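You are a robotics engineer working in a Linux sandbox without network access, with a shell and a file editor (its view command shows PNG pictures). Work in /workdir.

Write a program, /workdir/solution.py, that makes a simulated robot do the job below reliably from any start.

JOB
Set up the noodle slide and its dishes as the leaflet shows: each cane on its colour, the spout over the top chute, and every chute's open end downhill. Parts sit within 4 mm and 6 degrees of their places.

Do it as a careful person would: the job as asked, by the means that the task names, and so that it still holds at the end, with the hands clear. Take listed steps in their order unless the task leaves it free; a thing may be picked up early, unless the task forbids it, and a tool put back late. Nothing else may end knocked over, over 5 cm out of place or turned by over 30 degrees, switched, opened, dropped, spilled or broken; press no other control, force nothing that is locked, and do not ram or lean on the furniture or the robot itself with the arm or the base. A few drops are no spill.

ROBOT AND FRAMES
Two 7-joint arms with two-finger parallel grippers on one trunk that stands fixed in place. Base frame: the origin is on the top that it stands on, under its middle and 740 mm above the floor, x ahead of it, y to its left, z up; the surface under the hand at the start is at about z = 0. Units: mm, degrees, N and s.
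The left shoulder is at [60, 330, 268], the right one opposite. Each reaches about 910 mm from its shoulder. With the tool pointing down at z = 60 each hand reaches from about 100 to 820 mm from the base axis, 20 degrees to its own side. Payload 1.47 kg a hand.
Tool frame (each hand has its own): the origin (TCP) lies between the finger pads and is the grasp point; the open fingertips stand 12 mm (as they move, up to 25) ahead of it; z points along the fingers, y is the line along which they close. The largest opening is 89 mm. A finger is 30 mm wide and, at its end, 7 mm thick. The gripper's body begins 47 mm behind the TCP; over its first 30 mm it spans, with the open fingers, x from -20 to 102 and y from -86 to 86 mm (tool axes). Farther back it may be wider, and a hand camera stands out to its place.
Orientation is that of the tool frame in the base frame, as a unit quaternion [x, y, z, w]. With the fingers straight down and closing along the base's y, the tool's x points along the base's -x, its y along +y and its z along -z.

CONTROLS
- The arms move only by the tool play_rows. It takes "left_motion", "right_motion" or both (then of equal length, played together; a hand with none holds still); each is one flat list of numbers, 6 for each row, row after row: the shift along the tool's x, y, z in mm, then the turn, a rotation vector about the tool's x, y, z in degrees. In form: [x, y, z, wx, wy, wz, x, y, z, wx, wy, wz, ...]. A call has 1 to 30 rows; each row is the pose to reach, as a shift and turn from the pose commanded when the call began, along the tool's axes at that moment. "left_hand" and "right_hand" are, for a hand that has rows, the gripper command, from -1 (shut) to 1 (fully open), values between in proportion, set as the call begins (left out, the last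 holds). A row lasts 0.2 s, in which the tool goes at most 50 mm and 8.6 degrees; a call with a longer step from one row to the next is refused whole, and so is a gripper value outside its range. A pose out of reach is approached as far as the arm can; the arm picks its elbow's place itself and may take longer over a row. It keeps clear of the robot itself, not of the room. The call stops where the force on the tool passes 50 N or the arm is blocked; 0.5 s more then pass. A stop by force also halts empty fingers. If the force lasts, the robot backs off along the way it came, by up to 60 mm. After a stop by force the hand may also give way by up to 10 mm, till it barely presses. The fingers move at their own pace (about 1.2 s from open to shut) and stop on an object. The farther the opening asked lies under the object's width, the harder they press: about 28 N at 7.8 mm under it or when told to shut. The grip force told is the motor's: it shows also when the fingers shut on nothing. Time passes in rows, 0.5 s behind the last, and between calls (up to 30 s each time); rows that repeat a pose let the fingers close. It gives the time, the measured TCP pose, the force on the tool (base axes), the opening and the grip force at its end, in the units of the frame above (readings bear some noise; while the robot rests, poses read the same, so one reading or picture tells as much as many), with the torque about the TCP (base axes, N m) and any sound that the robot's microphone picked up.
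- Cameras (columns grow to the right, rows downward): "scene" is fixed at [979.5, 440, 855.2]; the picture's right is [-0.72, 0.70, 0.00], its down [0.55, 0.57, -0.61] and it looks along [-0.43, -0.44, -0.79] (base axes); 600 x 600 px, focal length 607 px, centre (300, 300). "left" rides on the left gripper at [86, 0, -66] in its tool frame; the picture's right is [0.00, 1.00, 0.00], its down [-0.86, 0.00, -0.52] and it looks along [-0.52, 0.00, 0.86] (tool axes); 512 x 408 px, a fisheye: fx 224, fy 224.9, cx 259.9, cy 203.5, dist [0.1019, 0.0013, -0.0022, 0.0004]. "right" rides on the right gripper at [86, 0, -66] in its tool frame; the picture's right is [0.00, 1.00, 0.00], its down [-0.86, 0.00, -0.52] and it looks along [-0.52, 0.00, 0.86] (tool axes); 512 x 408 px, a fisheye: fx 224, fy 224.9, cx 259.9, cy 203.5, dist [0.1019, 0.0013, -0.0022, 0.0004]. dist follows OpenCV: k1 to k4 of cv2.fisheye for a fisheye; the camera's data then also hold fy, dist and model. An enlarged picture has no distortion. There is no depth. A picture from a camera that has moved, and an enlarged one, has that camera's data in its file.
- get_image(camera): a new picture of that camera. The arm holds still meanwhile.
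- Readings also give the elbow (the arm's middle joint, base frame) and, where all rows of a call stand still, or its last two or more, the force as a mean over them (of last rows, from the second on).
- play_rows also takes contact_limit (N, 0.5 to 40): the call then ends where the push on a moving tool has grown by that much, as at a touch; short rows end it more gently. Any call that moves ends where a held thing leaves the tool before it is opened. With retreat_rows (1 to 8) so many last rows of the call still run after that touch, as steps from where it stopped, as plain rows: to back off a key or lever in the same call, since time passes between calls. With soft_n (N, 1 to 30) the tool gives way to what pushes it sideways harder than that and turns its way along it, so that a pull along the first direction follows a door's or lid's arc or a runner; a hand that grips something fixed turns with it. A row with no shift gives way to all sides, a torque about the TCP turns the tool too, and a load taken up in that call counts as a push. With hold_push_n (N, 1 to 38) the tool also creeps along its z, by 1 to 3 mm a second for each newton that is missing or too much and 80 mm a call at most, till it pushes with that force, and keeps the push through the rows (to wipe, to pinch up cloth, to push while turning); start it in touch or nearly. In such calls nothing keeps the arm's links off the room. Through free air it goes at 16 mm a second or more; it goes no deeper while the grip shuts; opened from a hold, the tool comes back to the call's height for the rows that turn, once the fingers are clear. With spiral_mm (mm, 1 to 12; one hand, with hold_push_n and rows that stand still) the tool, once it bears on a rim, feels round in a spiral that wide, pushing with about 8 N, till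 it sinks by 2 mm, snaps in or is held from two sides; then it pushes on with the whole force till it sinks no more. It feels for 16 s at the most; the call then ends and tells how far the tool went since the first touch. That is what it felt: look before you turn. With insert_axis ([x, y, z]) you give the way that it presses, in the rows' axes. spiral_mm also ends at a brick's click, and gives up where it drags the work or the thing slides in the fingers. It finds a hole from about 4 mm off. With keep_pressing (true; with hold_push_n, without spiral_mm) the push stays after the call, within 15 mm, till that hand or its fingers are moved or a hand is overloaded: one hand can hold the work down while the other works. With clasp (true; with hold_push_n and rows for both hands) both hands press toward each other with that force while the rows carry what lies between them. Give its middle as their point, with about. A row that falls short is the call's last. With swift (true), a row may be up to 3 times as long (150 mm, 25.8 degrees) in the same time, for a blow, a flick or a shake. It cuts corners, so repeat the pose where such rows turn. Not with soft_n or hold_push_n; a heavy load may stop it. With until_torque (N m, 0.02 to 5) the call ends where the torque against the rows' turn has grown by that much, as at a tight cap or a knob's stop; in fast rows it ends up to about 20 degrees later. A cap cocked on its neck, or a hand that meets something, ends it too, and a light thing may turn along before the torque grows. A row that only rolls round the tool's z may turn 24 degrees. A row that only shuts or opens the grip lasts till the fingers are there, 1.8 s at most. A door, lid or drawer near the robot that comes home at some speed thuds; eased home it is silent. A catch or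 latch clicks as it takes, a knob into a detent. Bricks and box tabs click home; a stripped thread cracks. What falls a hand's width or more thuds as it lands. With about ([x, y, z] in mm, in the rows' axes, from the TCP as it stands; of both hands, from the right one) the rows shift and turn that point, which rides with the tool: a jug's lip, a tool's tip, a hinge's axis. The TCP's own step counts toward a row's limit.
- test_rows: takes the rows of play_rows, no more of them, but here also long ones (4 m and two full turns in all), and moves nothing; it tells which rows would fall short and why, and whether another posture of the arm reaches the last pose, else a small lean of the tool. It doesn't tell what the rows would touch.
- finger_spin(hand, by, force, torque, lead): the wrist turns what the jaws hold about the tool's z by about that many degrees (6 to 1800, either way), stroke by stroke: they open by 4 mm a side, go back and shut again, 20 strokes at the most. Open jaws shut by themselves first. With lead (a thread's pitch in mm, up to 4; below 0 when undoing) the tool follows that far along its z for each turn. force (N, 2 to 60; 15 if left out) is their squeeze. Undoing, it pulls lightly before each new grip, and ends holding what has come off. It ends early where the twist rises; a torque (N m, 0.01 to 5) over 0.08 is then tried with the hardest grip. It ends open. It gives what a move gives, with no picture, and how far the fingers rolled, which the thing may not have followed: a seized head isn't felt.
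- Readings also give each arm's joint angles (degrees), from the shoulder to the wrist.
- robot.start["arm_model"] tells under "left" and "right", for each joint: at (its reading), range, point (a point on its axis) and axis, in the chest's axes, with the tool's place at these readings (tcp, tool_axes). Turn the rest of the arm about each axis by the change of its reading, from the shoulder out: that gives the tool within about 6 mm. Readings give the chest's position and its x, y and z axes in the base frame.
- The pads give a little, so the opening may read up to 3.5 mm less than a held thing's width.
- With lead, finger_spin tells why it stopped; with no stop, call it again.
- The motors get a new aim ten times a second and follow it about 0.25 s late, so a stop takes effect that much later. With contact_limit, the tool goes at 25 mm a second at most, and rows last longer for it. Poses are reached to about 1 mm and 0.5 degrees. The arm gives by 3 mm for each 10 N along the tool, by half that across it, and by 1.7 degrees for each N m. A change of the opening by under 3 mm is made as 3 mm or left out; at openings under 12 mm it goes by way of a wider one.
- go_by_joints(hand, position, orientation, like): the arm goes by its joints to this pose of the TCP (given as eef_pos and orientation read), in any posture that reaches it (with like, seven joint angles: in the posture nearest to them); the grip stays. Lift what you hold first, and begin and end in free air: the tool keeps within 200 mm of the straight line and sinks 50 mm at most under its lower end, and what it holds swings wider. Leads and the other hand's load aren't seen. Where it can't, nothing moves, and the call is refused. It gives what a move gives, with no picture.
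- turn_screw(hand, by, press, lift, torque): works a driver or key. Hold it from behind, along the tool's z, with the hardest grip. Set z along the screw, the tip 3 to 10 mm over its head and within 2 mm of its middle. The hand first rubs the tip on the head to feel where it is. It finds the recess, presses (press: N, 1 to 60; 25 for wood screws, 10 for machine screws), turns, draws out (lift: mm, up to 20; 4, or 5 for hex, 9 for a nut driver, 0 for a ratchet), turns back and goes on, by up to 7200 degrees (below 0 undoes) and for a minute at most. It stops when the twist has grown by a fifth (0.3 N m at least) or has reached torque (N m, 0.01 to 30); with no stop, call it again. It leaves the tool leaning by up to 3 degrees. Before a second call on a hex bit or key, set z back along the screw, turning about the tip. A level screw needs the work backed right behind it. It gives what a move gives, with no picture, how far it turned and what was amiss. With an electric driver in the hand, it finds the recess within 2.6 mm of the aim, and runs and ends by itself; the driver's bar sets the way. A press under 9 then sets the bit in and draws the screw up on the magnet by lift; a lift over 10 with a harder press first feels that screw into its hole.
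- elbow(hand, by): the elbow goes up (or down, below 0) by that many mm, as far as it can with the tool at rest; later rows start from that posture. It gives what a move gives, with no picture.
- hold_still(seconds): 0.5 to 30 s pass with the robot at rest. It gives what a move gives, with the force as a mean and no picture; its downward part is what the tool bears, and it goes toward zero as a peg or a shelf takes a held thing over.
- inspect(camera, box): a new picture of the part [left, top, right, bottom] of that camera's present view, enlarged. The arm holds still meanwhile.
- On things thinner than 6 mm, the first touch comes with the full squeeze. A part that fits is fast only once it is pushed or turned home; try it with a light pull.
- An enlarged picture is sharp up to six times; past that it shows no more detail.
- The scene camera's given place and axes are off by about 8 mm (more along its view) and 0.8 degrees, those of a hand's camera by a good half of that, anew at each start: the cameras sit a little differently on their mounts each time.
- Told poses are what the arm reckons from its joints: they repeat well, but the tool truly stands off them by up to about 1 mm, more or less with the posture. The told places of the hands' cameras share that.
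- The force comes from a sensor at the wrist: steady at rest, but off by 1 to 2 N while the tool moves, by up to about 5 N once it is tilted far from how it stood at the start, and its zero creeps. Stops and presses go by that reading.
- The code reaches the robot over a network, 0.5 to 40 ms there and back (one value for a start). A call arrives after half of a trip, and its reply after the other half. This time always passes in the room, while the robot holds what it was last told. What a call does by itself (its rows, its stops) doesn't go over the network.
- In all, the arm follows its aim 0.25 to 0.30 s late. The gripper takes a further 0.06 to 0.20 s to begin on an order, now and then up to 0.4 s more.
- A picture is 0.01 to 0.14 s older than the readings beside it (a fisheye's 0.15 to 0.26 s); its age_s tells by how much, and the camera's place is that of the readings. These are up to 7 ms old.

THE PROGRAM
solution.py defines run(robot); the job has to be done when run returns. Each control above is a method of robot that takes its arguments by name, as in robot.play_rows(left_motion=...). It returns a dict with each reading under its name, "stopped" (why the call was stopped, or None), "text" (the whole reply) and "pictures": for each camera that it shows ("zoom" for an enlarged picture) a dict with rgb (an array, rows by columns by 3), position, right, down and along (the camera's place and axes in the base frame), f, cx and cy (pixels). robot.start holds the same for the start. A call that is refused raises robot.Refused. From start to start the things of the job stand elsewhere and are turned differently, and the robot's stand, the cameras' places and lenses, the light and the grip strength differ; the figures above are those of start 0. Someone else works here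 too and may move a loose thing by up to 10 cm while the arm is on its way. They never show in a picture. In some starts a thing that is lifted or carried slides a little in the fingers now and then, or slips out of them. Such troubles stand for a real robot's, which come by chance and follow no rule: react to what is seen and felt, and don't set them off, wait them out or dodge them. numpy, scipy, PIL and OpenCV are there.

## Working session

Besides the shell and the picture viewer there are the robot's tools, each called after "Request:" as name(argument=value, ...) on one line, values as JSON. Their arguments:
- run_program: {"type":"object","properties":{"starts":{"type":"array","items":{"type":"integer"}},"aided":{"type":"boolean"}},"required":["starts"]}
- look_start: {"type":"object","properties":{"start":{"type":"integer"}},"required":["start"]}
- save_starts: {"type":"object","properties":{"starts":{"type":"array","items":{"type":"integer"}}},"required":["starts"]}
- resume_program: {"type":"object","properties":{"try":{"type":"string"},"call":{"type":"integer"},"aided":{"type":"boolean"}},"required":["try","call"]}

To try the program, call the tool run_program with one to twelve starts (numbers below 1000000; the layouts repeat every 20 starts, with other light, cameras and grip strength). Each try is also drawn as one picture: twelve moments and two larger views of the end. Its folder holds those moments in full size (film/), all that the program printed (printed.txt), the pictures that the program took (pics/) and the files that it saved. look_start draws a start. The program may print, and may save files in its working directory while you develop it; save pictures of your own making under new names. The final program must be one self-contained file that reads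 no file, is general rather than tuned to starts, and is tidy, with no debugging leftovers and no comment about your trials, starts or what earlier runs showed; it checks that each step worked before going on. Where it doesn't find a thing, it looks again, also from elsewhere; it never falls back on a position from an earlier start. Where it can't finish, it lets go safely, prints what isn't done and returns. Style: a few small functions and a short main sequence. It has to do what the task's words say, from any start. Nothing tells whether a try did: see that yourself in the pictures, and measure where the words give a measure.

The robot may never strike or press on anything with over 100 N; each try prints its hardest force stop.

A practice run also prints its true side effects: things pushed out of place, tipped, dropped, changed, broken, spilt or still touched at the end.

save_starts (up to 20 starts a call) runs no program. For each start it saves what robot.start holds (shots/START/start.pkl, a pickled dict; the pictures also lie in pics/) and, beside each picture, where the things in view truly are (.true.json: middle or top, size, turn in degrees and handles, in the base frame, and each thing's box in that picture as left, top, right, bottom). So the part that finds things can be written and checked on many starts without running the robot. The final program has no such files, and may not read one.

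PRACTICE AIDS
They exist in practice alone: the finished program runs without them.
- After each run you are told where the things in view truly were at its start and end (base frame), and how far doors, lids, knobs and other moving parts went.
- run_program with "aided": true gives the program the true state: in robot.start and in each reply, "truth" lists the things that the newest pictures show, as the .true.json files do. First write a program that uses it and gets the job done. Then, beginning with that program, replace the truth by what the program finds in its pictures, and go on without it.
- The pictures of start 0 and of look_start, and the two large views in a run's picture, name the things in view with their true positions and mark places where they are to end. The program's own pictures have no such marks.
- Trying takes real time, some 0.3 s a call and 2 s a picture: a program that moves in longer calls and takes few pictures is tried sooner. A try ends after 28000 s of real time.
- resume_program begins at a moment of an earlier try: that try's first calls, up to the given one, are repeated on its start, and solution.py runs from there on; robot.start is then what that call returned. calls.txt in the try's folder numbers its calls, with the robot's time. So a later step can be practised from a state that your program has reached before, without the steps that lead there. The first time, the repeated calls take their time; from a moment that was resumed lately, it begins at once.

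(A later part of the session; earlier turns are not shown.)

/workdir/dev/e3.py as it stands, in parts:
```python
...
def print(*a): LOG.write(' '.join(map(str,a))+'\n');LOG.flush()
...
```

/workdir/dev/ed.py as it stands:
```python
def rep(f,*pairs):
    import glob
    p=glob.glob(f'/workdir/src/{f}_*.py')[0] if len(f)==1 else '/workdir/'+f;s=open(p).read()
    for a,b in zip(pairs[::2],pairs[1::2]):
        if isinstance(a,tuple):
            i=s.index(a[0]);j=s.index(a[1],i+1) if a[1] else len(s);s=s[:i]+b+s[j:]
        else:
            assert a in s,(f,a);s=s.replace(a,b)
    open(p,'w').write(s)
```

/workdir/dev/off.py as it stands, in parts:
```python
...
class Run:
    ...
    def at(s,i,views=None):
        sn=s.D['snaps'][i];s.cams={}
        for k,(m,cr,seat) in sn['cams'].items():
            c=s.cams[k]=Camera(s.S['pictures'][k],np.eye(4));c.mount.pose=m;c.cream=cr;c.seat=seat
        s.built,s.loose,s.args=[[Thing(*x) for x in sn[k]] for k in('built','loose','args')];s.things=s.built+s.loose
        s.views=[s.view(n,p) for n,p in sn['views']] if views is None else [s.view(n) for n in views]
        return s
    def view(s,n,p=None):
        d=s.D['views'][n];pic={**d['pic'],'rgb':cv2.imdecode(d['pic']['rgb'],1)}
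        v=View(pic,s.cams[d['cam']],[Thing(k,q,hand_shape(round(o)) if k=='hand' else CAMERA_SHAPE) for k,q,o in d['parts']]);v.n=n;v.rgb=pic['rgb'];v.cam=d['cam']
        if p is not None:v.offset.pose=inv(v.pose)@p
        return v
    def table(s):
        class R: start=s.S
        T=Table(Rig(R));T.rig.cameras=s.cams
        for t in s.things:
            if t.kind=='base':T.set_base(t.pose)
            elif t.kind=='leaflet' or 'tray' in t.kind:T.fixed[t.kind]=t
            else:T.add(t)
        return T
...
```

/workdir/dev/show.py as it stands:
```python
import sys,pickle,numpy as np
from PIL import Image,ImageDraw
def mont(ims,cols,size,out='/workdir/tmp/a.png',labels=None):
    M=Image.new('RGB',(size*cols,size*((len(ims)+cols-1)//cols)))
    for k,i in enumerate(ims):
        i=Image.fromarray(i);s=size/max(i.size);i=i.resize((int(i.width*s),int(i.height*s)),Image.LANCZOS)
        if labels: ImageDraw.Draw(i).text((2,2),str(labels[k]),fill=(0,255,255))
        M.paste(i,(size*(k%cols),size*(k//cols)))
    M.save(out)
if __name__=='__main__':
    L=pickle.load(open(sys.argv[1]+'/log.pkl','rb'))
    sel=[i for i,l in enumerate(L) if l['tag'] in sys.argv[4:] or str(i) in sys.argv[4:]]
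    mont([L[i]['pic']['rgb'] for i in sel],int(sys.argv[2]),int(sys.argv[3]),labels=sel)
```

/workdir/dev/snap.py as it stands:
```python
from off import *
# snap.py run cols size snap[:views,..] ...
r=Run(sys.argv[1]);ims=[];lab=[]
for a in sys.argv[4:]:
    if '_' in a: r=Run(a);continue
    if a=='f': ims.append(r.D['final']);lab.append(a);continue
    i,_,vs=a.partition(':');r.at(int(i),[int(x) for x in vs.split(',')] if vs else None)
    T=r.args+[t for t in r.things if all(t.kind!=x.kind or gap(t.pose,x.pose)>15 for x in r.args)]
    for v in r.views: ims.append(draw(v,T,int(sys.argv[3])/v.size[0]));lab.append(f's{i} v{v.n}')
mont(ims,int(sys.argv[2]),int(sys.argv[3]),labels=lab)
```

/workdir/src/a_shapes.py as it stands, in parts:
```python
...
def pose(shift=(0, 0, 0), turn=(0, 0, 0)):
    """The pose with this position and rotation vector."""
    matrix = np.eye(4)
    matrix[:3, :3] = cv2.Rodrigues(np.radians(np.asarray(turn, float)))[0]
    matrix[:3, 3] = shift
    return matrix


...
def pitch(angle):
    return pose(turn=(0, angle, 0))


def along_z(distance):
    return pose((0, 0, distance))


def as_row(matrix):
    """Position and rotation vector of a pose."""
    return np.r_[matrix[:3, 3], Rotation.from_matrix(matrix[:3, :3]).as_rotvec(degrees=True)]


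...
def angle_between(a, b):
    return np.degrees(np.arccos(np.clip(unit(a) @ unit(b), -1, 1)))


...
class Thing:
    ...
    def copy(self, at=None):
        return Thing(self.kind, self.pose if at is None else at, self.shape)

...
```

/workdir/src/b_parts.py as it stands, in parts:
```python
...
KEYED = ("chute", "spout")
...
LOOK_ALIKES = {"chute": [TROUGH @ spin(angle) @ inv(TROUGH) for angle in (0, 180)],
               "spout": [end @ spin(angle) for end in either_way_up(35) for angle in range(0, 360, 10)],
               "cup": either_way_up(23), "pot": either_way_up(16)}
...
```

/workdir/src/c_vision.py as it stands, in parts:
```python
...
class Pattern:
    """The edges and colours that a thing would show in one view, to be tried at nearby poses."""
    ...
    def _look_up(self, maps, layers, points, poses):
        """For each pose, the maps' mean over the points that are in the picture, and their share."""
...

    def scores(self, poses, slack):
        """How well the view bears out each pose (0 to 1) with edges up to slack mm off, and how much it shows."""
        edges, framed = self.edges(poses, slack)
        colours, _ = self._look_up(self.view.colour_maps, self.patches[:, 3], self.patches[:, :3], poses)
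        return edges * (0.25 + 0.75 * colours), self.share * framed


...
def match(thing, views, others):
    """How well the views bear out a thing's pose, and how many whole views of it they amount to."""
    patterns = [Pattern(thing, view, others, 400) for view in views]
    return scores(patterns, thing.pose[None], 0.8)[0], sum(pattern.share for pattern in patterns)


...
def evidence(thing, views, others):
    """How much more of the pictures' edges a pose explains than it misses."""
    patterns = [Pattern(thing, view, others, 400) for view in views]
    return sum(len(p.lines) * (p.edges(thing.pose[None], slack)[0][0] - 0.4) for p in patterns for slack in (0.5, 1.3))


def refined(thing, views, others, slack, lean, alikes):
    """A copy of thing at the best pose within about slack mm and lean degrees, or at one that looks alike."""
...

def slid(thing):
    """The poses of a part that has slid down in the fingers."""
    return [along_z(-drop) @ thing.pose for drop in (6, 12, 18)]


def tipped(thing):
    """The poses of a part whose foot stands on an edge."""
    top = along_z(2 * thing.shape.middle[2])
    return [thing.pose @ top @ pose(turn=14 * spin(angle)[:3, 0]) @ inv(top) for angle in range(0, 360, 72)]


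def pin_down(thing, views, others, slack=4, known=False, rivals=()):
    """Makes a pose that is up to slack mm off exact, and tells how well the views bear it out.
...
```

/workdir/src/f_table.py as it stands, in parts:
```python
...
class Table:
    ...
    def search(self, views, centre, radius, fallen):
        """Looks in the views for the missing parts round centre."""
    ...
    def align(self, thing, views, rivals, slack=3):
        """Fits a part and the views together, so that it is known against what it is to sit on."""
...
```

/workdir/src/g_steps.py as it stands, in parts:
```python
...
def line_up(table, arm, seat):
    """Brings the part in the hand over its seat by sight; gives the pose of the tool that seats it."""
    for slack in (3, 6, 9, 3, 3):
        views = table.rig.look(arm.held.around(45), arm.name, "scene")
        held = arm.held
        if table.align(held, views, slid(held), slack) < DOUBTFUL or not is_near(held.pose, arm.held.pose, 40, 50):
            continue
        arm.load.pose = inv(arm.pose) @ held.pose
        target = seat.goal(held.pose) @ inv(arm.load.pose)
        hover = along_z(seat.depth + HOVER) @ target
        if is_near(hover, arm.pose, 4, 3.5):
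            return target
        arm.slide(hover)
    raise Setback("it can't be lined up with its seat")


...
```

```bash
cd /workdir && grep -n "pot" runs/020_start40/log.txt | head -12 | cut -c1-220; cat src/b_*.py
```

```text
49:>> study s4 call 54  <pot [ 494.8 -389.1    5.7    0.4    0.7  -91.5] >
56:  = pin_down s5-6 <pot [ 493.6 -388.3   36.4   -0.5   -0.2   89.2] > v15,v16,v17  -> 0.61 cpu 1.6
57:  = study s4-7  <pot [ 493.6 -388.3   36.4   -0.5   -0.2   89.2] > -> True cpu 1.9
58:  +  <pot [ 493.6 -388.3   36.4   -0.5   -0.2   89.2] > loose
211:>> advance s70 call 216  <pot [438.7  -2.2  16.    0.    0.   -6.5] > 
212:  = plan_move s71-72  <pot [438.7  -2.2  16.    0.    0.   -6.5] >  -> PLAN right <pot [ 493.6 -388.3   36.4   -0.5   -0.2   89.2] > w 38/60 seatc 0 src [ 491.6 -403.2   40.2    6.6   49.    81.3] roll 66 dst [ 494.9
217:  = pin_down s73-74 <pot [ 494.7 -389.2   38.9   -0.     0.1   93.8] > v70,v71  3 -> 0.61 cpu 0.6
220:  = pin_down s75-76 <pot [ 494.7 -388.5    6.7   -0.3   -1.6  -94.1] > v72  3 -> 0.74 cpu 0.2
222:>> recheck s77 call 226  <pot [ 493.6 -388.3   36.4   -0.5   -0.2   89.2] >
223:>> study s78 call 226  <pot [ 493.6 -388.3   36.4   -0.5   -0.2   89.2] >
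236:  = pin_down s79-80 <pot [ 494.2 -388.9    6.1    0.3    0.1  -95.3] > v73,v74,v75,v76,v77  -> 0.67 cpu 2.3
237:  = study s78-81  <pot [ 494.2 -388.9    6.1    0.3    0.1  -95.3] > -> True cpu 2.8

# ---------------------------------------------------------------- the kit

# Against the base's cream rings: the middle and the spread of warmth and hue, and how warmth grows with hue.
COLOURS = {
    "green": (0.28, -0.58, 0.25, 0.23, -0.55),
    "blue": (-0.58, 0.13, 0.3, 0.12, 0),
    "red": (0.66, 0.62, 0.37, 0.23, 0),
    "yellow": (1.02, -0.57, 0.27, 0.27, -1.5),
    "white": (-0.08, 0.12, 0.22, 0.07, 0),
    "cream": (0.09, 0.0, 0.22, 0.07, 0),
    "wicker": (0.36, -0.02, 0.28, 0.08, 0),
    "brown": (0.15, 0.26, 0.22, 0.07, 0),
    "any": (0, 0, 9, 9, 0),
}
CANE_LENGTH = {"yellow": 50, "blue": 95, "red": 140, "white": 180}
BOARD_TOP, TRAY_TOP, PIN_LENGTH = 16, 6, 12
# Places on the base. Each pair of pegs is listed in the way the water runs.
PEGS = {"white": [(-107, 80)], "red": [(-29, 80), (51, 80)],
        "blue": [(103, 55), (103, -25)], "yellow": [(79, -77), (-1, -77)]}
RINGS = {"basin": [(-76, -61)], "cup": [(-27, 20), (43, 0)], "pot": [(-97, 27)]}
RING_BORE = {"basin": 36.5, "cup": 23.5, "pot": 19.5}
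# Where the trays have sockets for the parts with pins.
SOCKETS = {"chute": [pose((x, 0, 7)) @ spin(90) for x in (-16, 52, 120)], "spout": [pose((-106, -10, 7))]}
TRAYS = {"spout": "dish tray", "chute": "cane tray"}
TROUGH = pose((0, 0, 47.7), (0, 4, 0))


def base_shape():
    solids = [Solid("brown", (-135, -115, 0), (135, 115, BOARD_TOP))]
    for colour, places in PEGS.items():
        for x, y in places:
            at = pose((x, y, BOARD_TOP))
            solids += [tube(colour, 16.9, -1, 0.1, "t", at=at), tube("cream", 6, 0, 17, "s", at=at),
                       tube("cream", 4.2, 17, 20, at=at)]
    for kind, bore in RING_BORE.items():
        solids += [tube("cream", bore + 4.1, 0, 6, "t", bore, pose((x, y, BOARD_TOP))) for x, y in RINGS[kind]]
    return Shape(solids, 3.5)


def tray_shape(pegs, sockets):
    solids = [Solid("any", (-160, -125, 0), (160, 125, TRAY_TOP))]
    solids += [Solid("any", (*corner, 0), (160, 125, 10), "t", at=spin(angle))
               for corner in ((156, -125), (-160, 121)) for angle in (0, 180)]
    solids += [tube("any", 5, TRAY_TOP, 22, "ts", at=pose((x, y, 0))) for x, y in pegs]
    solids += [tube("any", 13, -1, PIN_LENGTH, "ts", 7, at) for at in sockets]
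    return Shape(solids, 3.5)


def cane_shape(colour):
    length = CANE_LENGTH[colour]
    low, high = length / 2 - 7, length / 2 + 7
    return Shape([tube("green cream", 11.9, 0, 1, "b", 6.3), tube("green", 12, 1, low, "s", 6.3),
                  tube(colour, 12.2, low, high, "tbs"), tube("green", 12, high, length - 1, "s", 6.3),
                  tube("cream", 11.6, length - 1, length, "t", 6.3)], 2)


def bowl(colour, *radii):
    """A flaring dish, from its radius up to each of four heights."""
    (foot, low), *steps = radii
    walls = [tube(colour, radius, bottom, top, "tbs" * (top == steps[-1][1]), radius - 2.8)
             for (_, bottom), (radius, top) in zip(radii, steps)]
    return Shape([tube(colour, foot, 0, low, "b", foot - 3), tube(colour, foot - 3, 0, 3),
                  tube(colour, foot - 2.9, 3, low, "tb", foot - 3), *walls])


def beaker(colour, radius, height, *decoration):
    """A glazed dish with a bare foot and bevelled edges."""
    bore = radius - 3
    return Shape([tube(colour, bore, 0, 3), tube(f"cream {colour}", radius, 0.7, 7, "bs", bore),
                  tube(colour, radius, 7, height - 1, "s", bore),
                  tube(colour, radius - 0.6, height - 1, height, "t", bore), *decoration], 2)


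def pin(at=np.eye(4)):
    return [tube("cream", 4.2, 0, 2.5, "b", at=at), tube("cream", 6, 2.5, PIN_LENGTH, "ts", at=at)]


def chute_shape():
    """A half pipe that falls towards its open end, at +x, on two legs with pins."""
    lengthwise = TROUGH @ pitch(90)
    solids = [Solid("green cream", (0, -20.3, -90), (20.3, 20.3, 90), "ts", 20.3, 16.7, lengthwise),
              Solid("cream", (0, -20, -90), (20, 20, -86), "b", 20, 0, lengthwise),
              Solid("cream", (-90, -20.3, 0), (90, -16.7, 4), "t", at=TROUGH),
              Solid("cream", (-90, 16.7, 0), (90, 20.3, 4), "t", at=TROUGH),
              Solid("cream", (-90, -20, 0), (-86, 20, 4), "t", at=TROUGH)]
    for x, top in ((-40, 32), (40, 26.5)):
        solids += [tube("cream", 10, PIN_LENGTH, top, "bs", at=pose((x, 0, 0))), *pin(pose((x, 0, 0)))]
    return Shape(solids)


def either_way_up(middle):
    return [np.eye(4), along_z(2 * middle) @ pitch(180)]


def both_ends(width, low, high):
    return [Hold(width, along_z(high), high - low), Hold(width, along_z(low) @ pitch(180), high - low)]


SHAPES = {
    "base": base_shape(),
    "leaflet": Shape([Solid("any", (-300, -210, -2), (0, 210, 0), "t", at=pitch(60)),
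                      Solid("any", (-187, -210, 0), (0, 210, 1), "t")], 5),
    "dish tray": tray_shape([(-115, 85)], SOCKETS["spout"]),
    "cane tray": tray_shape([*grid(-125, (-100, -20, 60)), *grid(-80, (-60, 20, 100))],
                            [at @ pose((x, 0, 0)) for at in SOCKETS["chute"] for x in (-40, 40)]),
    "basin": bowl("blue", (36, 6), (42, 11), (45, 14.5), (47.8, 34)),
    "basket": bowl("wicker", (28, 6), (34, 12), (37, 17), (39.8, 44)),
    "cup": beaker("white", 23, 46, tube("any", 23.05, 21.7, 39.5, "tb", 21.5)),
    "pot": beaker("red", 19, 32),
    "lid": Shape([tube("cream", 15, 0, 7, "bs"), tube("cream", 20, 7, 12, "tbs"),
                  tube("cream", 7, 12, 27, "tbs")], 1.5),
    "chute": chute_shape(),
    "spout": Shape([*pin(), tube("green", 21, 12, 16, "bs"), tube("green", 21, 16, 58, "ts", 18),
                    tube("cream", 4.2, 20, 52, "ts", at=pose((0, 0, 33), (0, 96, 0)))], 2),
    **{colour + " cane": cane_shape(colour) for colour in CANE_LENGTH},
}
# The parts whose turn about their own axis matters.
KEYED = ("chute", "spout")
# The changes of pose after which a part looks much the same.
LOOK_ALIKES = {"chute": [TROUGH @ spin(angle) @ inv(TROUGH) for angle in (0, 180)],
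               "spout": [end @ spin(angle) for end in either_way_up(35) for angle in range(0, 360, 10)],
               "cup": either_way_up(23), "pot": either_way_up(16)}
# A strip by which jaws can take a part: the width there, a pose at its end, how far it runs down from that,
# and how much of it the fingers have to cover.
Hold = namedtuple("Hold", "width end length cover", defaults=[9])
HOLDS = {
    "basin": [Hold(6, pose((0, 45.3, 34)), 19, 15)],
    "basket": both_ends(80, 17, 44),
    "cup": both_ends(46, 0, 46),
    "pot": both_ends(38, 0, 32),
    "lid": [Hold(14, along_z(27), 15), *both_ends(40, 7, 12)],
    "chute": [Hold(40, along_z(52), 16),
              *(Hold(9, pose((0, 0, 47.7), (-35, 0, 0)) @ pose((0, 15.3, 9)) @ spin(a), 17, 15) for a in (0, 180)),
              *(Hold(20, pose((-40, 0, 7)) @ pitch(180) @ spin(a), 20) for a in (-90, 90)),
              *(Hold(24, TROUGH @ pose((-78, 20 * side, -8.2), (-90 * side, 0, 0)) @ spin(a), 40, 26)
                for side in (-1, 1) for a in (0, 180))],
    "spout": both_ends(42, 12, 58),
    **{colour + " cane": [Hold(24, along_z(length), length)] for colour, length in CANE_LENGTH.items()},
}
CAMERA_SHAPE = Shape([Solid("any", (0, -8, -132), (80, 8, -88)), Solid("any", (73, -16, -106), (112, 16, -60))], 5)


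def finger_reach(opening):
    """How far the fingertips stand ahead of the tool's origin."""
    return 25 - 13 * ((opening - 10) / 78.5) ** 2


@lru_cache(None)
def hand_shape(opening):
    """The gripper and wrist in the tool's frame."""
    pad, tip = opening / 2, finger_reach(opening)
    solids = [Solid("any", (-22, -53, -80), (24, 53, -46)), Solid("any", (-37, -55, -170), (37, 55, -80)),
              Solid("any", (-55, -16, -130), (0, 16, -80)), tube("any", 46, -295, -170)]
    for at in (spin(0), spin(180)):
        solids += [Solid("any", (-15.5, pad, tip - 46), (15.5, pad + 7, tip), at=at),
                   Solid("any", (-10, pad + 7, tip - 46), (10, pad + 15, tip - 9), at=at),
                   Solid("any", (-14, pad - 2, -80), (14, pad + 30, tip - 43), at=at),
                   Solid("any", (-14, pad, -90), (14, 53 + 0.85 * pad, tip - 55), at=at)]
    return Shape(solids, 5)


def leaflet_steps():
    """Each step's part, its pose on the base, and how deep it sinks into its seat."""
    for kind, ring, height, depth in (("basin", "basin", 0, 6), ("basket", "basin", 3, 25), ("cup", "cup", 0, 6),
                                      ("pot", "pot", 0, 6), ("lid", "pot", 25, 7)):
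        yield from (Step(kind, pose((x, y, BOARD_TOP + height)), depth) for x, y in RINGS[ring])
    for colour, length in CANE_LENGTH.items():
        pegs = np.array(PEGS[colour])
        yield from (Step(colour + " cane", pose((x, y, BOARD_TOP)), 20) for x, y in pegs)
        x, y = pegs[-1] - pegs[0]
        seat = pose((*pegs.mean(0), BOARD_TOP + length - PIN_LENGTH)) @ spin(np.degrees(np.arctan2(y, x)))
        yield Step("spout" if colour == "white" else "chute", seat, PIN_LENGTH)


Step = namedtuple("Step", "kind seat depth")
STEPS = list(leaflet_steps())
```

```bash
cd /workdir && cat dev/off.py | head -60; cat > tmp/t16.py <<'E'
from off import *
r=Run('020_start40')
for i in (5,73,79):
    T=r.at(i).table();t=r.args[0];views=r.views
    oth=[o for o in T.things if o.kind!='pot']
    for ch in LOOK_ALIKES['pot']:
        a=refined(t.copy(t.pose@ch),views,oth,4,0.3,False)
        print(i,np.round(a.pose[:3,3],1),round(a.lean),[round(evidence(a,[v],oth)) for v in views],round(evidence(a,views,oth)),'%.2f'%match(a,views,oth)[0], [round(evidence(a.copy(a.pose@c),views,oth)) for c in LOOK_ALIKES['pot']])
E
./py tmp/t16.py; ./py dev/snap.py 020_start40 3 500 5 6
```

```text
import pickle,json,time,glob,sys
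for f in sorted(glob.glob('/workdir/src/*.py')): exec(compile(open(f).read(),f,'exec'))
from show import mont
np.set_printoptions(precision=2,suppress=True,linewidth=170)
def toolpose(st,h): return pose(st[h+'_eef_pos'],Rotation.from_quat(st[h+'_orientation']).as_rotvec(degrees=True))
def truth(s):
    seen={}
    for c in ['scene','left','right']:
        for t in json.load(open(f'/workdir/shots/{s%20}/pics/000_{c}.true.json'))['things']: seen[(t['name'],tuple(t['centre']))]=t
    out=[]
    for t in seen.values():
        k=t['name'].replace(' banded','');k=k if 'cane' in k else k.split()[-1]
        out.append(Thing(k,pose((*t['centre'][:2],t['foot_top_z'][0]),(0,0,t['yaw']))))
    return out
def loadviews(run):
    L=pickle.load(open(f'/workdir/runs/{run}/log.pkl','rb'));S=pickle.load(open('/workdir/shots/0/start.pkl','rb'));C={k:Camera(p,np.eye(4)) for k,p in S['pictures'].items()};M={k:C[k].mount for k in('left','right','scene')};Vs=[]
    for l in L:
        v=View(l['pic'],C[l['cam']],[Thing('hand',toolpose(l['st'],h),hand_shape(round(l['st'][h+'_gripper_width']))) for h in('left','right')]+[Thing('camera',toolpose(l['st'],h),CAMERA_SHAPE) for h in('left','right') if h!=l['cam']])
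        v.cam,v.tag,v.rgb=l['cam'],l['tag'],l['pic']['rgb'];Vs.append(v)
    return Vs,M
def draw(v,things,k=2,crop=None,size=None):
    im=cv2.resize(np.uint8(v.image),None,fx=k,fy=k,interpolation=cv2.INTER_CUBIC)
    for t in things:
        rows,_=seen_rows(t,v,t.shape.outline(apply(inv(t.pose),v.eye)),things)
        for u in (v.project(apply(t.pose,rows[:,:3]))+.5)*k-.5: cv2.circle(im,(int(u[0]*16),int(u[1]*16)),10,(255,0,255),-1,cv2.LINE_AA,4)
    if crop is not None:
        u=v.project(crop)*k;h=int(size*v.scale(crop)*k);im=cv2.getRectSubPix(im,(2*h,2*h),tuple(map(float,u)))
    return im
class Run:
    def __init__(s,name):
        s.D=pickle.load(open(f'/workdir/runs/{name}/log.pkl','rb'));s.S=pickle.load(open('/workdir/shots/0/start.pkl','rb'))
    def at(s,i,views=None):
        sn=s.D['snaps'][i];s.cams={}
        for k,(m,cr,seat) in sn['cams'].items():
            c=s.cams[k]=Camera(s.S['pictures'][k],np.eye(4));c.mount.pose=m;c.cream=cr;c.seat=seat
        s.built,s.loose,s.args=[[Thing(*x) for x in sn[k]] for k in('built','loose','args')];s.things=s.built+s.loose
        s.views=[s.view(n,p) for n,p in sn['views']] if views is None else [s.view(n) for n in views]
        return s
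    def view(s,n,p=None):
        d=s.D['views'][n];pic={**d['pic'],'rgb':cv2.imdecode(d['pic']['rgb'],1)}
        v=View(pic,s.cams[d['cam']],[Thing(k,q,hand_shape(round(o)) if k=='hand' else CAMERA_SHAPE) for k,q,o in d['parts']]);v.n=n;v.rgb=pic['rgb'];v.cam=d['cam']
        if p is not None:v.offset.pose=inv(v.pose)@p
        return v
    def table(s):
        class R: start=s.S
        T=Table(Rig(R));T.rig.cameras=s.cams
        for t in s.things:
            if t.kind=='base':T.set_base(t.pose)
            elif t.kind=='leaflet' or 'tray' in t.kind:T.fixed[t.kind]=t
            else:T.add(t)
        return T
Table.recheck=lambda *a:None
def rw(M): return np.r_[M[:3,3],np.degrees(np.arcsin(M[:2,2].clip(-1,1)))].round()
def pstr(p,T):
    cl=cloud_of(t for t in T.things if t is not p.thing)
    return f'{p.thing.kind} {p.arm.name} w{p.grasp.width}/{p.grasp.opening} c{p.grasp.cost:.1f} {rw(p.source)} r{p.arm.roll(p.source):.0f} -> {rw(p.target)} r{p.arm.roll(p.target):.0f} seat c{p.seat.cost} lean {p.seat.lean:.0f} '+' '.join('e%.1f c%.1f'%(effort(p.arm,x),crowding(p.arm,x,p.grasp,cl)) for x in(p.source,p.target))
5 [ 493.2 -388.5    3.5] 1 [148, 146, 152] 445 0.72 [445, 453]
5 [ 493.6 -388.5   36.5] 179 [155, 151, 158] 464 0.62 [464, 445]
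73 [ 494.7 -389.2   38.7] 180 [167, 174] 341 0.61 [341, 362]
73 [ 494.5 -389.     6.7] 1 [188, 179] 367 0.75 [367, 344]
79 [ 494.3 -388.8   38. ] 180 [172, 173, 87, 165, 175] 771 0.57 [771, 825]
79 [ 494.1 -388.8    6.1] 1 [186, 182, 98, 180, 185] 831 0.68 [831, 769]
```

View /workdir/tmp/a.png

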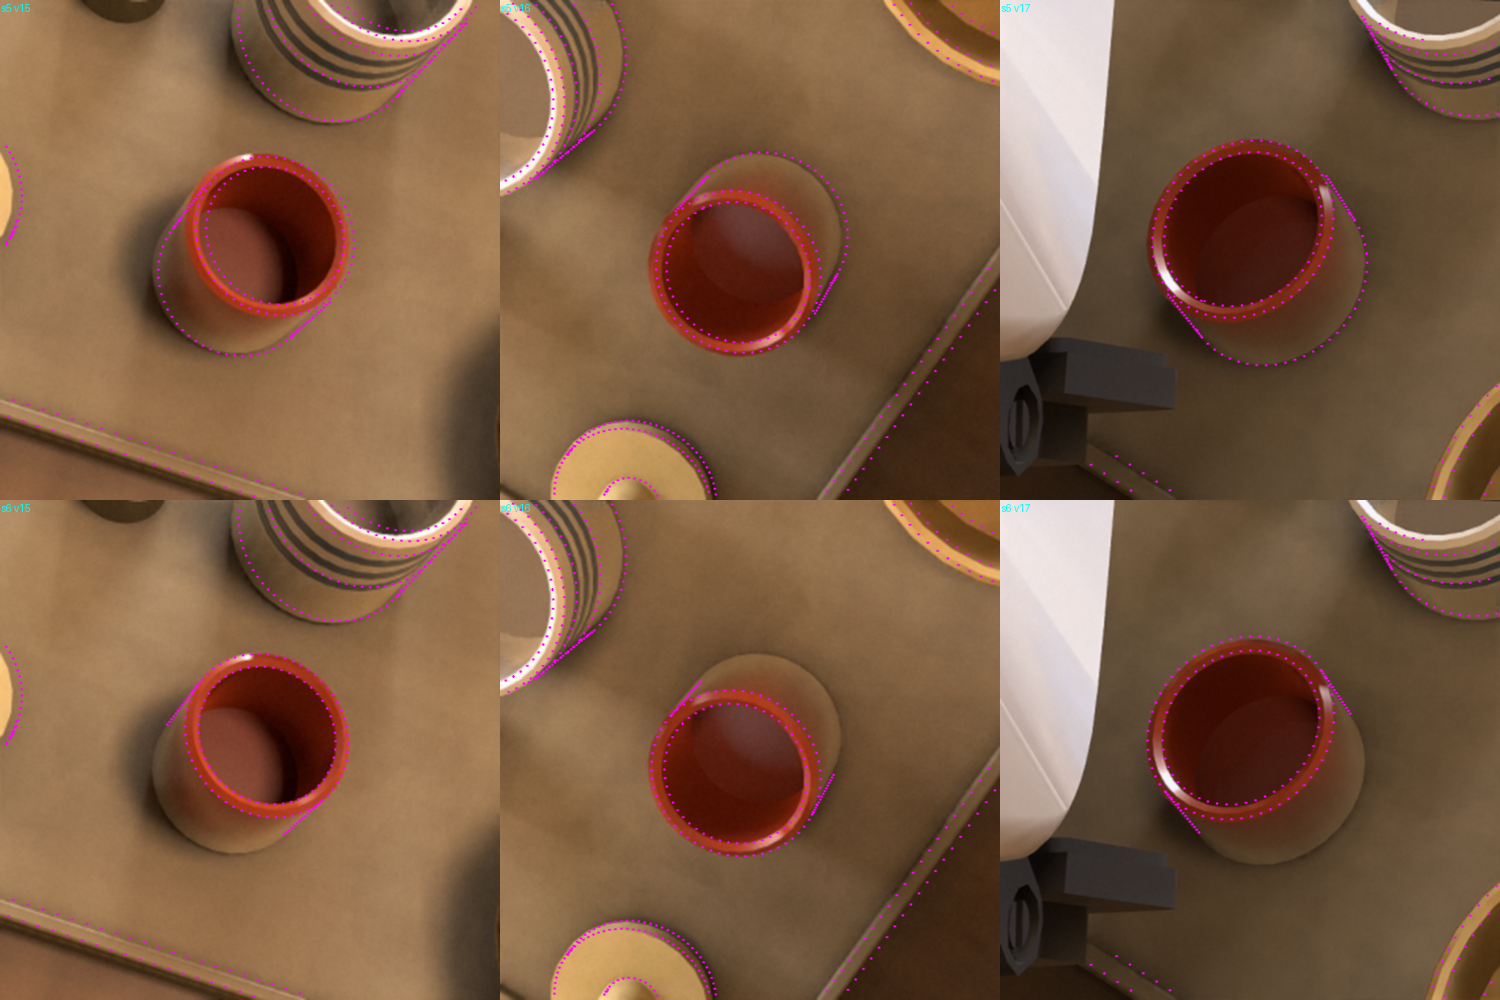

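```bash
cd /workdir && cp -r src tmp/src_020 && ./py - <<'E'
from ed import rep
rep('c','''    def scores(self, poses, slack):
        """How well the view bears out each pose (0 to 1) with edges up to slack mm off, and how much it shows."""
        edges, framed = self.edges(poses, slack)
        colours, _ = self._look_up(self.view.colour_maps, self.patches[:, 3], self.patches[:, :3], poses)
        return edges * (0.25 + 0.75 * colours), self.share * framed
''','''    def colours(self, poses):
        return 0.25 + 0.75 * self._look_up(self.view.colour_maps, self.patches[:, 3], self.patches[:, :3], poses)[0]

    def scores(self, poses, slack):
        """How well the view bears out each pose (0 to 1) with edges up to slack mm off, and how much it shows."""
        edges, framed = self.edges(poses, slack)
        return edges * self.colours(poses), self.share * framed
''','''    """How much more of the pictures' edges a pose explains than it misses."""
    patterns = [Pattern(thing, view, others, 400) for view in views]
    return sum(len(p.lines) * (p.edges(thing.pose[None], slack)[0][0] - 0.4) for p in patterns for slack in (0.5, 1.3))
''','''    """How much more of the pictures' edges a pose explains than it misses, weighted by how its colours agree."""
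    at, patterns = thing.pose[None], [Pattern(thing, view, others, 400) for view in views]
    return sum(len(p.lines) * (p.edges(at, slack)[0] - 0.4) @ p.colours(at) for p in patterns for slack in (0.5, 1.3))
''','''def slid(thing):
    """The poses of a part that has slid down in the fingers."""
    return [along_z(-drop) @ thing.pose for drop in (6, 12, 18)]
''','''def slid(thing, tool):
    """The poses of a part that has slid down or swung in the fingers."""
    return [along_z(-drop) @ tool @ pitch(turn) @ inv(tool) @ thing.pose
            for drop, turn in ((6, 0), (12, 0), (18, 0), (25, 0), (8, 16), (8, -16), (22, 16), (22, -16))]
''')
rep('g','slid(held)','slid(held, arm.pose)')
E
cat > tmp/t17.py <<'E'
# regression of all logged align / pin_down calls
from off import *
import re
for name in sys.argv[1:]:
    r=Run(name);held=False;n=0;t0=time.time();tool=None
    L=open(f'runs/{name}/log.txt').read().splitlines()
    for l in L:
        m=re.search(r'= (align|pin_down) s(\d+)-(\d+)',l)
        if not m:continue
        i,j=int(m[2]),int(m[3]);post=r.at(j).args[0];T=r.at(i).table();t=r.args[0];views=r.views
        sl=re.search(r'v\d+ +(\d) ->',l);old=float(re.search(r'-> ([\d.]+)',l)[1])
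        if m[1]=='align':
            if sl:
                tool=min((p.pose for p in views[0].robot_parts),key=lambda p:norm(p[:3,3]-t.middle));s=T.align(t,views,slid(t,tool),int(sl[1]))
            else: s=T.align(t,views,tipped(t))
        elif sl:
            me=min((o for o in T.loose if o.kind==t.kind),key=lambda o:norm(o.middle-t.middle),default=None)
            s=pin_down(t,views,[o for o in T.things if o is not me],3,known=True)
        else: s=pin_down(t,views,T.things,rivals=tipped(t))
        d=t.middle-post.middle;a=angle_between(t.pose[:3,2],post.pose[:3,2]);y=as_row(inv(post.pose)@t.pose)[5]*(t.kind in KEYED);n+=1
        tr=re.search(r'true-est (\[[^\]]*\] tilt \d+)',l)
        if (norm(d)>1.2 or a>2.5 or abs(y)>3) and max(s,old)>.36: print(name[4:],m[1],'held' if sl else '',i,t.kind,'d',d.round(1),'a %.0f y %.0f lean %.0f>%.0f  %.2f>%.2f'%(a,y,post.lean,t.lean,old,s),tr[1] if tr else '',flush=True)
    print(name,n,'%.0fs'%(time.time()-t0),flush=True)
E
(./py tmp/t17.py 020_start47 020_start40 020_start43 020_start49 019_start17 019_start16 > tmp/o1.txt 2>&1 &) ; ./py tmp/t17.py 020_start44 020_start46 020_start48 019_start13 019_start10 019_start18 > tmp/o2.txt 2>&1 & sleep 570; cat tmp/o1.txt tmp/o2.txt
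```

```text
start47 align held 157 blue cane d [ 11.    4.5 -33.1] a 2 y 0 lean 20>21  0.47>0.75 
start47 align held 159 blue cane d [  3.1   0.2 -31.4] a 11 y -0 lean 4>14  0.35>0.45 
start47 align held 163 blue cane d [  3.8   1.  -26. ] a 5 y 0 lean 9>14  0.34>0.40 
start47 align held 165 blue cane d [  3.5  -0.1 -34.4] a 10 y -0 lean 5>14  0.36>0.47 
020_start47 95 265s
start40 pin_down  5 pot d [-0.1  0.1 -1. ] a 180 y 0 lean 179>1  0.61>0.72 
start40 pin_down held 73 pot d [-0.1  0.1 -0.1] a 179 y -0 lean 180>1  0.61>0.74 
020_start40 85 207s
start44 pin_down  307 cup d [0.1 0.4 4.5] a 7 y -0 lean 1>7  0.92>0.92 
020_start44 88 246s
start46 pin_down  291 basket d [ 0.1  1.2 -0.3] a 0 y -0 lean 1>0  0.82>0.84 
start46 pin_down  295 cup d [ 0.1 -3.   0.5] a 8 y -0 lean 0>7  0.90>0.88 
020_start46 87 225s
```

```bash
cd /workdir && ./lq 019_start17 774 800 1 | cut -c1-200; ./lq 019_start17 870 1100 | cut -c1-200 | head -40; python3 - <<'E'
E
PYTHONPATH=dev python3 dev/snap.py 019_start17 4 480 305 309 327 f
```

```text
>> advance s301 call 809 <chute 
 PLAN left <chute [588.6 207.4 31.8 49.1 -29.5 58.8] te[-1.1 0 -0.2]> w 20/30 seatc 0 src [572.3 172.3 51.5 11.7 -12.6 -29.7] roll 161 dst [505.2 355.8 41.2 -11.8 -11.8 -135] roll 38
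 810 1548.50 l 1 left_hand [590.7 48.2 360.1 11.1 8.3 -65.8] F [0.4 -0.2 0.1] w 30.0 
 812 1551.80 l 6 [562.6 183.6 97.3 11.6 -12.6 -29.7] F [0.5 -0.4 0.2] w 30.0 
 = pin_down s304-305 <chute [588.7 206.9 31 48.9 -29.9 58.5] te[-1.1 0.7 -0.3]> v264,v265 3 -> 0.70
 815 1553.50 l 2 [562 181.3 96.7 11.6 -11.8 -30] F [0.3 -0.4 0.2] w 30.0 
 816 1556.30 l 11 cl [572 171.7 49.7 11.9 -11.5 -30.3] F [0.4 -0.5 0.3] w 30.0 
 = pin_down s306-307 <chute [589.2 206.3 29.8 48.8 -30 58.3] te[-1.6 1.4 -0.1]> v266 3 -> 0.64
 818 1558.00 l 1 left_hand [572 171.6 49.9 11.7 -11.6 -30.8] F [0.6 -0.2 0.1] w 20.0 
 819 1559.70 l 6 [572 172.1 73.8 11.7 -11.6 -30.8] F [0.5 -0.4 -0.5] w 20.0 
 820 1567.00 l 27 [504.9 355.6 100.3 -11.7 -11.8 -135] F [0.4 -0.2 -0.6] w 20.0 
 821 1568.50 l 5 cl [504.9 355.4 89.5 -11.7 -11.8 -135] F [0.3 -0.2 -0.4] w 20.0 
 = align s308-309 <chute [536.3 329.3 69.8 -40.5 -40.4 -45.2] te[0.6 -0.2 -1.9]> v267,v268 3 -> 0.68
 824 1570.50 l 2 [505.3 356.4 83.9 -11 -10.9 -135] F [0.4 -0.4 -0.5] w 20.0 
 825 1577.00 l 30 cl [504.7 356.5 40.7 -11 -11.2 -135] F [-0.2 0.6 3] w 20.0 
 826 1578.00 l 2 cl [505.4 357.3 37.6 -10.7 -11 -135] F [0.6 1.4 3.1] w 20.0 
 827 1580.70 l 11 [503.6 355 83 -10.7 -10.8 -135.1] F [0.5 -0.1 -0.8] w 20.0 
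 = sink False
 828 1581.60 l 2 [506.6 356.7 84.3 -10.7 -10.9 -134.5] F [0.4 -0.3 -0.8] w 20.0 
 829 1588.20 l 30 cl [506.7 356.2 40 -10.7 -10.9 -134.5] F [0.6 -0.3 -0.7] w 20.0 
 830 1589.30 l 3 cl [506.4 355.8 37.6 -11 -11.2 -135] F [0.6 -0.1 -0.7] w 20.0 
 831 1592.00 l 11 [505.8 356.4 84.9 -11.1 -11 -135] F [0.3 -0.4 -0.8] w 20.0 
 = sink False
 832 1592.90 l 2 [504.4 357.9 84.6 -11.1 -11.1 -134.9] F [0.5 -0.2 -0.6] w 20.0 
 833 1599.50 l 30 cl [503.5 357.3 40.7 -10.4 -11.1 -135.1] F [0.6 -0.4 -0.5] w 20.0 
 834 1600.60 l 3 cl [504.1 357.4 38 -10.6 -11 -135.1] F [1 -0.4 0.2] w 20.0 
 = sink False
 = sink False
 = sink False
 = sink False
 = sink False
 = sink False
 = sink False
>> put_back s360 call 920 PLAN left <chute [588.6 207.4 31.8 49.1 -29.5 58.8] te[-58.1 -105 93.8]> w 20/30 seatc 0 src [572.3 172.3 51.5 11.7 -12.6 -29.7] roll 161 dst [505.2 355.8 41.2 -11.
>> recheck s361 call 924 <chute [590.3 208.1 23.6 48.9 -29.8 58.5] te[-59.8 -105.6 100.2]>
 = pin_down s363-364 <chute [600.2 206.8 16.8 38.2 -33.3 50.2] te[-1.1 -0.5 -21.8]> v277,v278,v279,v280,v281 -> 0.64
 + <chute [600.2 206.8 16.8 38.2 -33.3 50.2] te[-1.1 -0.5 -21.8]> loose
!! advance it does not go into its seat
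 = base s366 v282 moved [-0.2, 0.3, 0.02] 0.80 0.48 0.83 0.91 0.91 0.48 0.88 0.72 0.73 0.87 0.80 0.82 0.89 0.83 0.76
>> advance s367 call 945 <chute 
>> recheck s369 call 945 <chute [600.2 206.8 16.8 38.2 -33.3 50.2] te[-1.1 -0.5 -21.8]>
 = pin_down s371-372 <chute [600.2 207.2 16.2 38.8 -33.9 50.3] te[-1.5 -0.6 -20.7]> v285,v286,v287,v288,v289 -> 0.61
 + <chute [600.2 207.2 16.2 38.8 -33.9 50.3] te[-1.5 -0.6 -20.7]> loose
!! plan_move no hand can take it
!! advance no hand can take it
 = base s374 v290 moved [0.01, 0.04, -0.01] 0.80 0.52 0.85 0.91 0.91 0.48 0.88 0.71 0.72 0.87 0.81 0.82 0.89 0.83 0.74
>> advance s375 call 964 <chute 
>> recheck s377 call 964 <chute [600.2 207.2 16.2 38.8 -33.9 50.3] te[-1.5 -0.6 -20.7]>
 = pin_down s379-380 <chute [601 205.7 14 36.7 -32.3 50.3] te[-1.2 0 -19.2]> v293,v294,v295,v296,v297 -> 0.68
 + <chute [601 205.7 14 36.7 -32.3 50.3] te[-1.2 0 -19.2]> loose
!! plan_move no hand can take it
!! advance no hand can take it
 = base s382 v298 moved [-0.01, -0.0, 0.0] 0.79 0.51 0.86 0.91 0.91 0.50 0.87 0.71 0.70 0.87 0.80 0.82 0.89 0.83 0.74
>> advance s383 call 983 <chute 
>> recheck s385 call 983 <chute [601 205.7 14 36.7 -32.3 50.3] te[-1.2 0 -19.2]>
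 = pin_down s387-388 <chute [600.8 206 14.1 36.7 -32.4 50.2] te[-1 -0.2 -19.4]> v301,v302,v303,v304,v305 -> 0.67
 + <chute [600.8 206 14.1 36.7 -32.4 50.2] te[-1 -0.2 -19.4]> loose
!! plan_move no hand can take it
!! advance no hand can take it
 = base s390 v306 moved [0.04, -0.01, 0.0] 0.79 0.52 0.85 0.91 0.90 0.51 0.88 0.72 0.70 0.87 0.81 0.82 0.89 0.82 0.74
>> advance s391 call 1002 <chute 
>> recheck s393 call 1002 <chute [600.8 206 14.1 36.7 -32.4 50.2] te[-1 -0.2 -19.4]>
 = pin_down s395-396 <chute [600.5 206 14 36.6 -32.4 50.4] te[-0.7 -0.2 -18.9]> v309,v310,v311,v312,v313 -> 0.66
 + <chute [600.5 206 14 36.6 -32.4 50.4] te[-0.7 -0.2 -18.9]> loose
!! plan_move no hand can take it
!! advance no hand can take itTraceback (most recent call last):
  File "/workdir/dev/snap.py", line 1, in <module>
    from off import *
  File "/workdir/dev/off.py", line 2, in <module>
    for f in sorted(glob.glob('/workdir/src/*.py')): exec(compile(open(f).read(),f,'exec'))
                                                     ~~~~^^^^^^^^^^^^^^^^^^^^^^^^^^^^^^^^^^
  File "/workdir/src/a_shapes.py", line 13, in <module>
    import cv2
ModuleNotFoundError: No module named 'cv2'
```

View /workdir/tmp/a.png

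```text
The path /workdir/tmp/a.png does not exist. Please provide a valid path.
```

```bash
cd /workdir && cat tmp/o1.txt tmp/o2.txt | grep -v "^start4[0467]"; cat tmp/t14.py; ./py tmp/t14.py 019_start17 375 | tail -30; ./py dev/snap.py 019_start17 3 560 380 f
```

```text
020_start47 95 265s
020_start40 85 207s
020_start44 88 246s
020_start46 87 225s
from off import *
r=Run(sys.argv[1]);T=r.at(int(sys.argv[2])).table();st=T.empty[0];x=[t for t in T.loose if t.kind==st.kind][0]
cl=cloud_of(t for t in T.things if t is not x);G=grasps(x.kind)
for arm in T.rig.arms.values():
    S=Stances(arm,x,x.pose,x.pose,cl)
    rows=[]
    for i in range(len(G)):
        for k in np.argsort(S.costs[i])[:3]:
            if S.costs[i,k]<60:
                t=S.tools[i,k];sh=hand_shape(G[i].opening),CAMERA_SHAPE,hand_shape(G[i].width)
                rows.append((round(float(min(min(Thing('hand',t,s).bottom for s in sh),clearance(sh,[t],cl))),1),G[i].width,G[i].opening,'rel',round(angle_between(G[i].pose[:3,2],-UP)),'e%.1f'%S.costs[i,k],'g%.1f'%G[i].cost,'c%.1f'%crowding(arm,t,G[i],cl),rw(t).tolist()))
    print(arm.name,len(rows))
    for q in sorted(rows,reverse=True)[:6]:print('  ',q)
t0=time.time()
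try:p=plan_move(T,st,[]);print(pstr(p,T))
except Setback as e:print(e)
print(time.time()-t0)
left 320
   (7.2, 24, 46, 'rel', 89, 'e0.8', 'g2.4', 'c1.7', [676.0, 248.0, 57.0, 14.0, -21.0])
   (7.2, 24, 46, 'rel', 89, 'e0.8', 'g2.4', 'c1.7', [676.0, 248.0, 57.0, 14.0, -21.0])
   (7.2, 24, 34, 'rel', 89, 'e0.8', 'g2.9', 'c1.7', [676.0, 248.0, 57.0, 14.0, -21.0])
   (7.2, 24, 34, 'rel', 89, 'e0.8', 'g2.9', 'c1.7', [676.0, 248.0, 57.0, 14.0, -21.0])
   (7.1, 24, 46, 'rel', 91, 'e1.0', 'g2.4', 'c1.8', [672.0, 243.0, 56.0, 29.0, -7.0])
   (7.1, 24, 46, 'rel', 91, 'e1.0', 'g2.4', 'c1.8', [672.0, 243.0, 56.0, 29.0, -7.0])
right 86
   (0.9, 24, 46, 'rel', 93, 'e4.0', 'g2.4', 'cinf', [667.0, 236.0, 52.0, 46.0, 16.0])
   (0.9, 24, 34, 'rel', 93, 'e4.0', 'g2.9', 'cinf', [667.0, 236.0, 52.0, 46.0, 16.0])
   (0.2, 24, 46, 'rel', 93, 'e4.2', 'g2.4', 'cinf', [671.0, 239.0, 52.0, 46.0, 16.0])
   (0.2, 24, 34, 'rel', 93, 'e4.2', 'g2.9', 'cinf', [671.0, 239.0, 52.0, 46.0, 16.0])
   (-1.2, 20, 42, 'rel', 90, 'e3.7', 'g3.8', 'cinf', [575.0, 175.0, 33.0, 21.0, -14.0])
   (-1.2, 20, 42, 'rel', 90, 'e3.7', 'g3.8', 'cinf', [575.0, 175.0, 33.0, 21.0, -14.0])
no hand can take it
121.19318962097168
```

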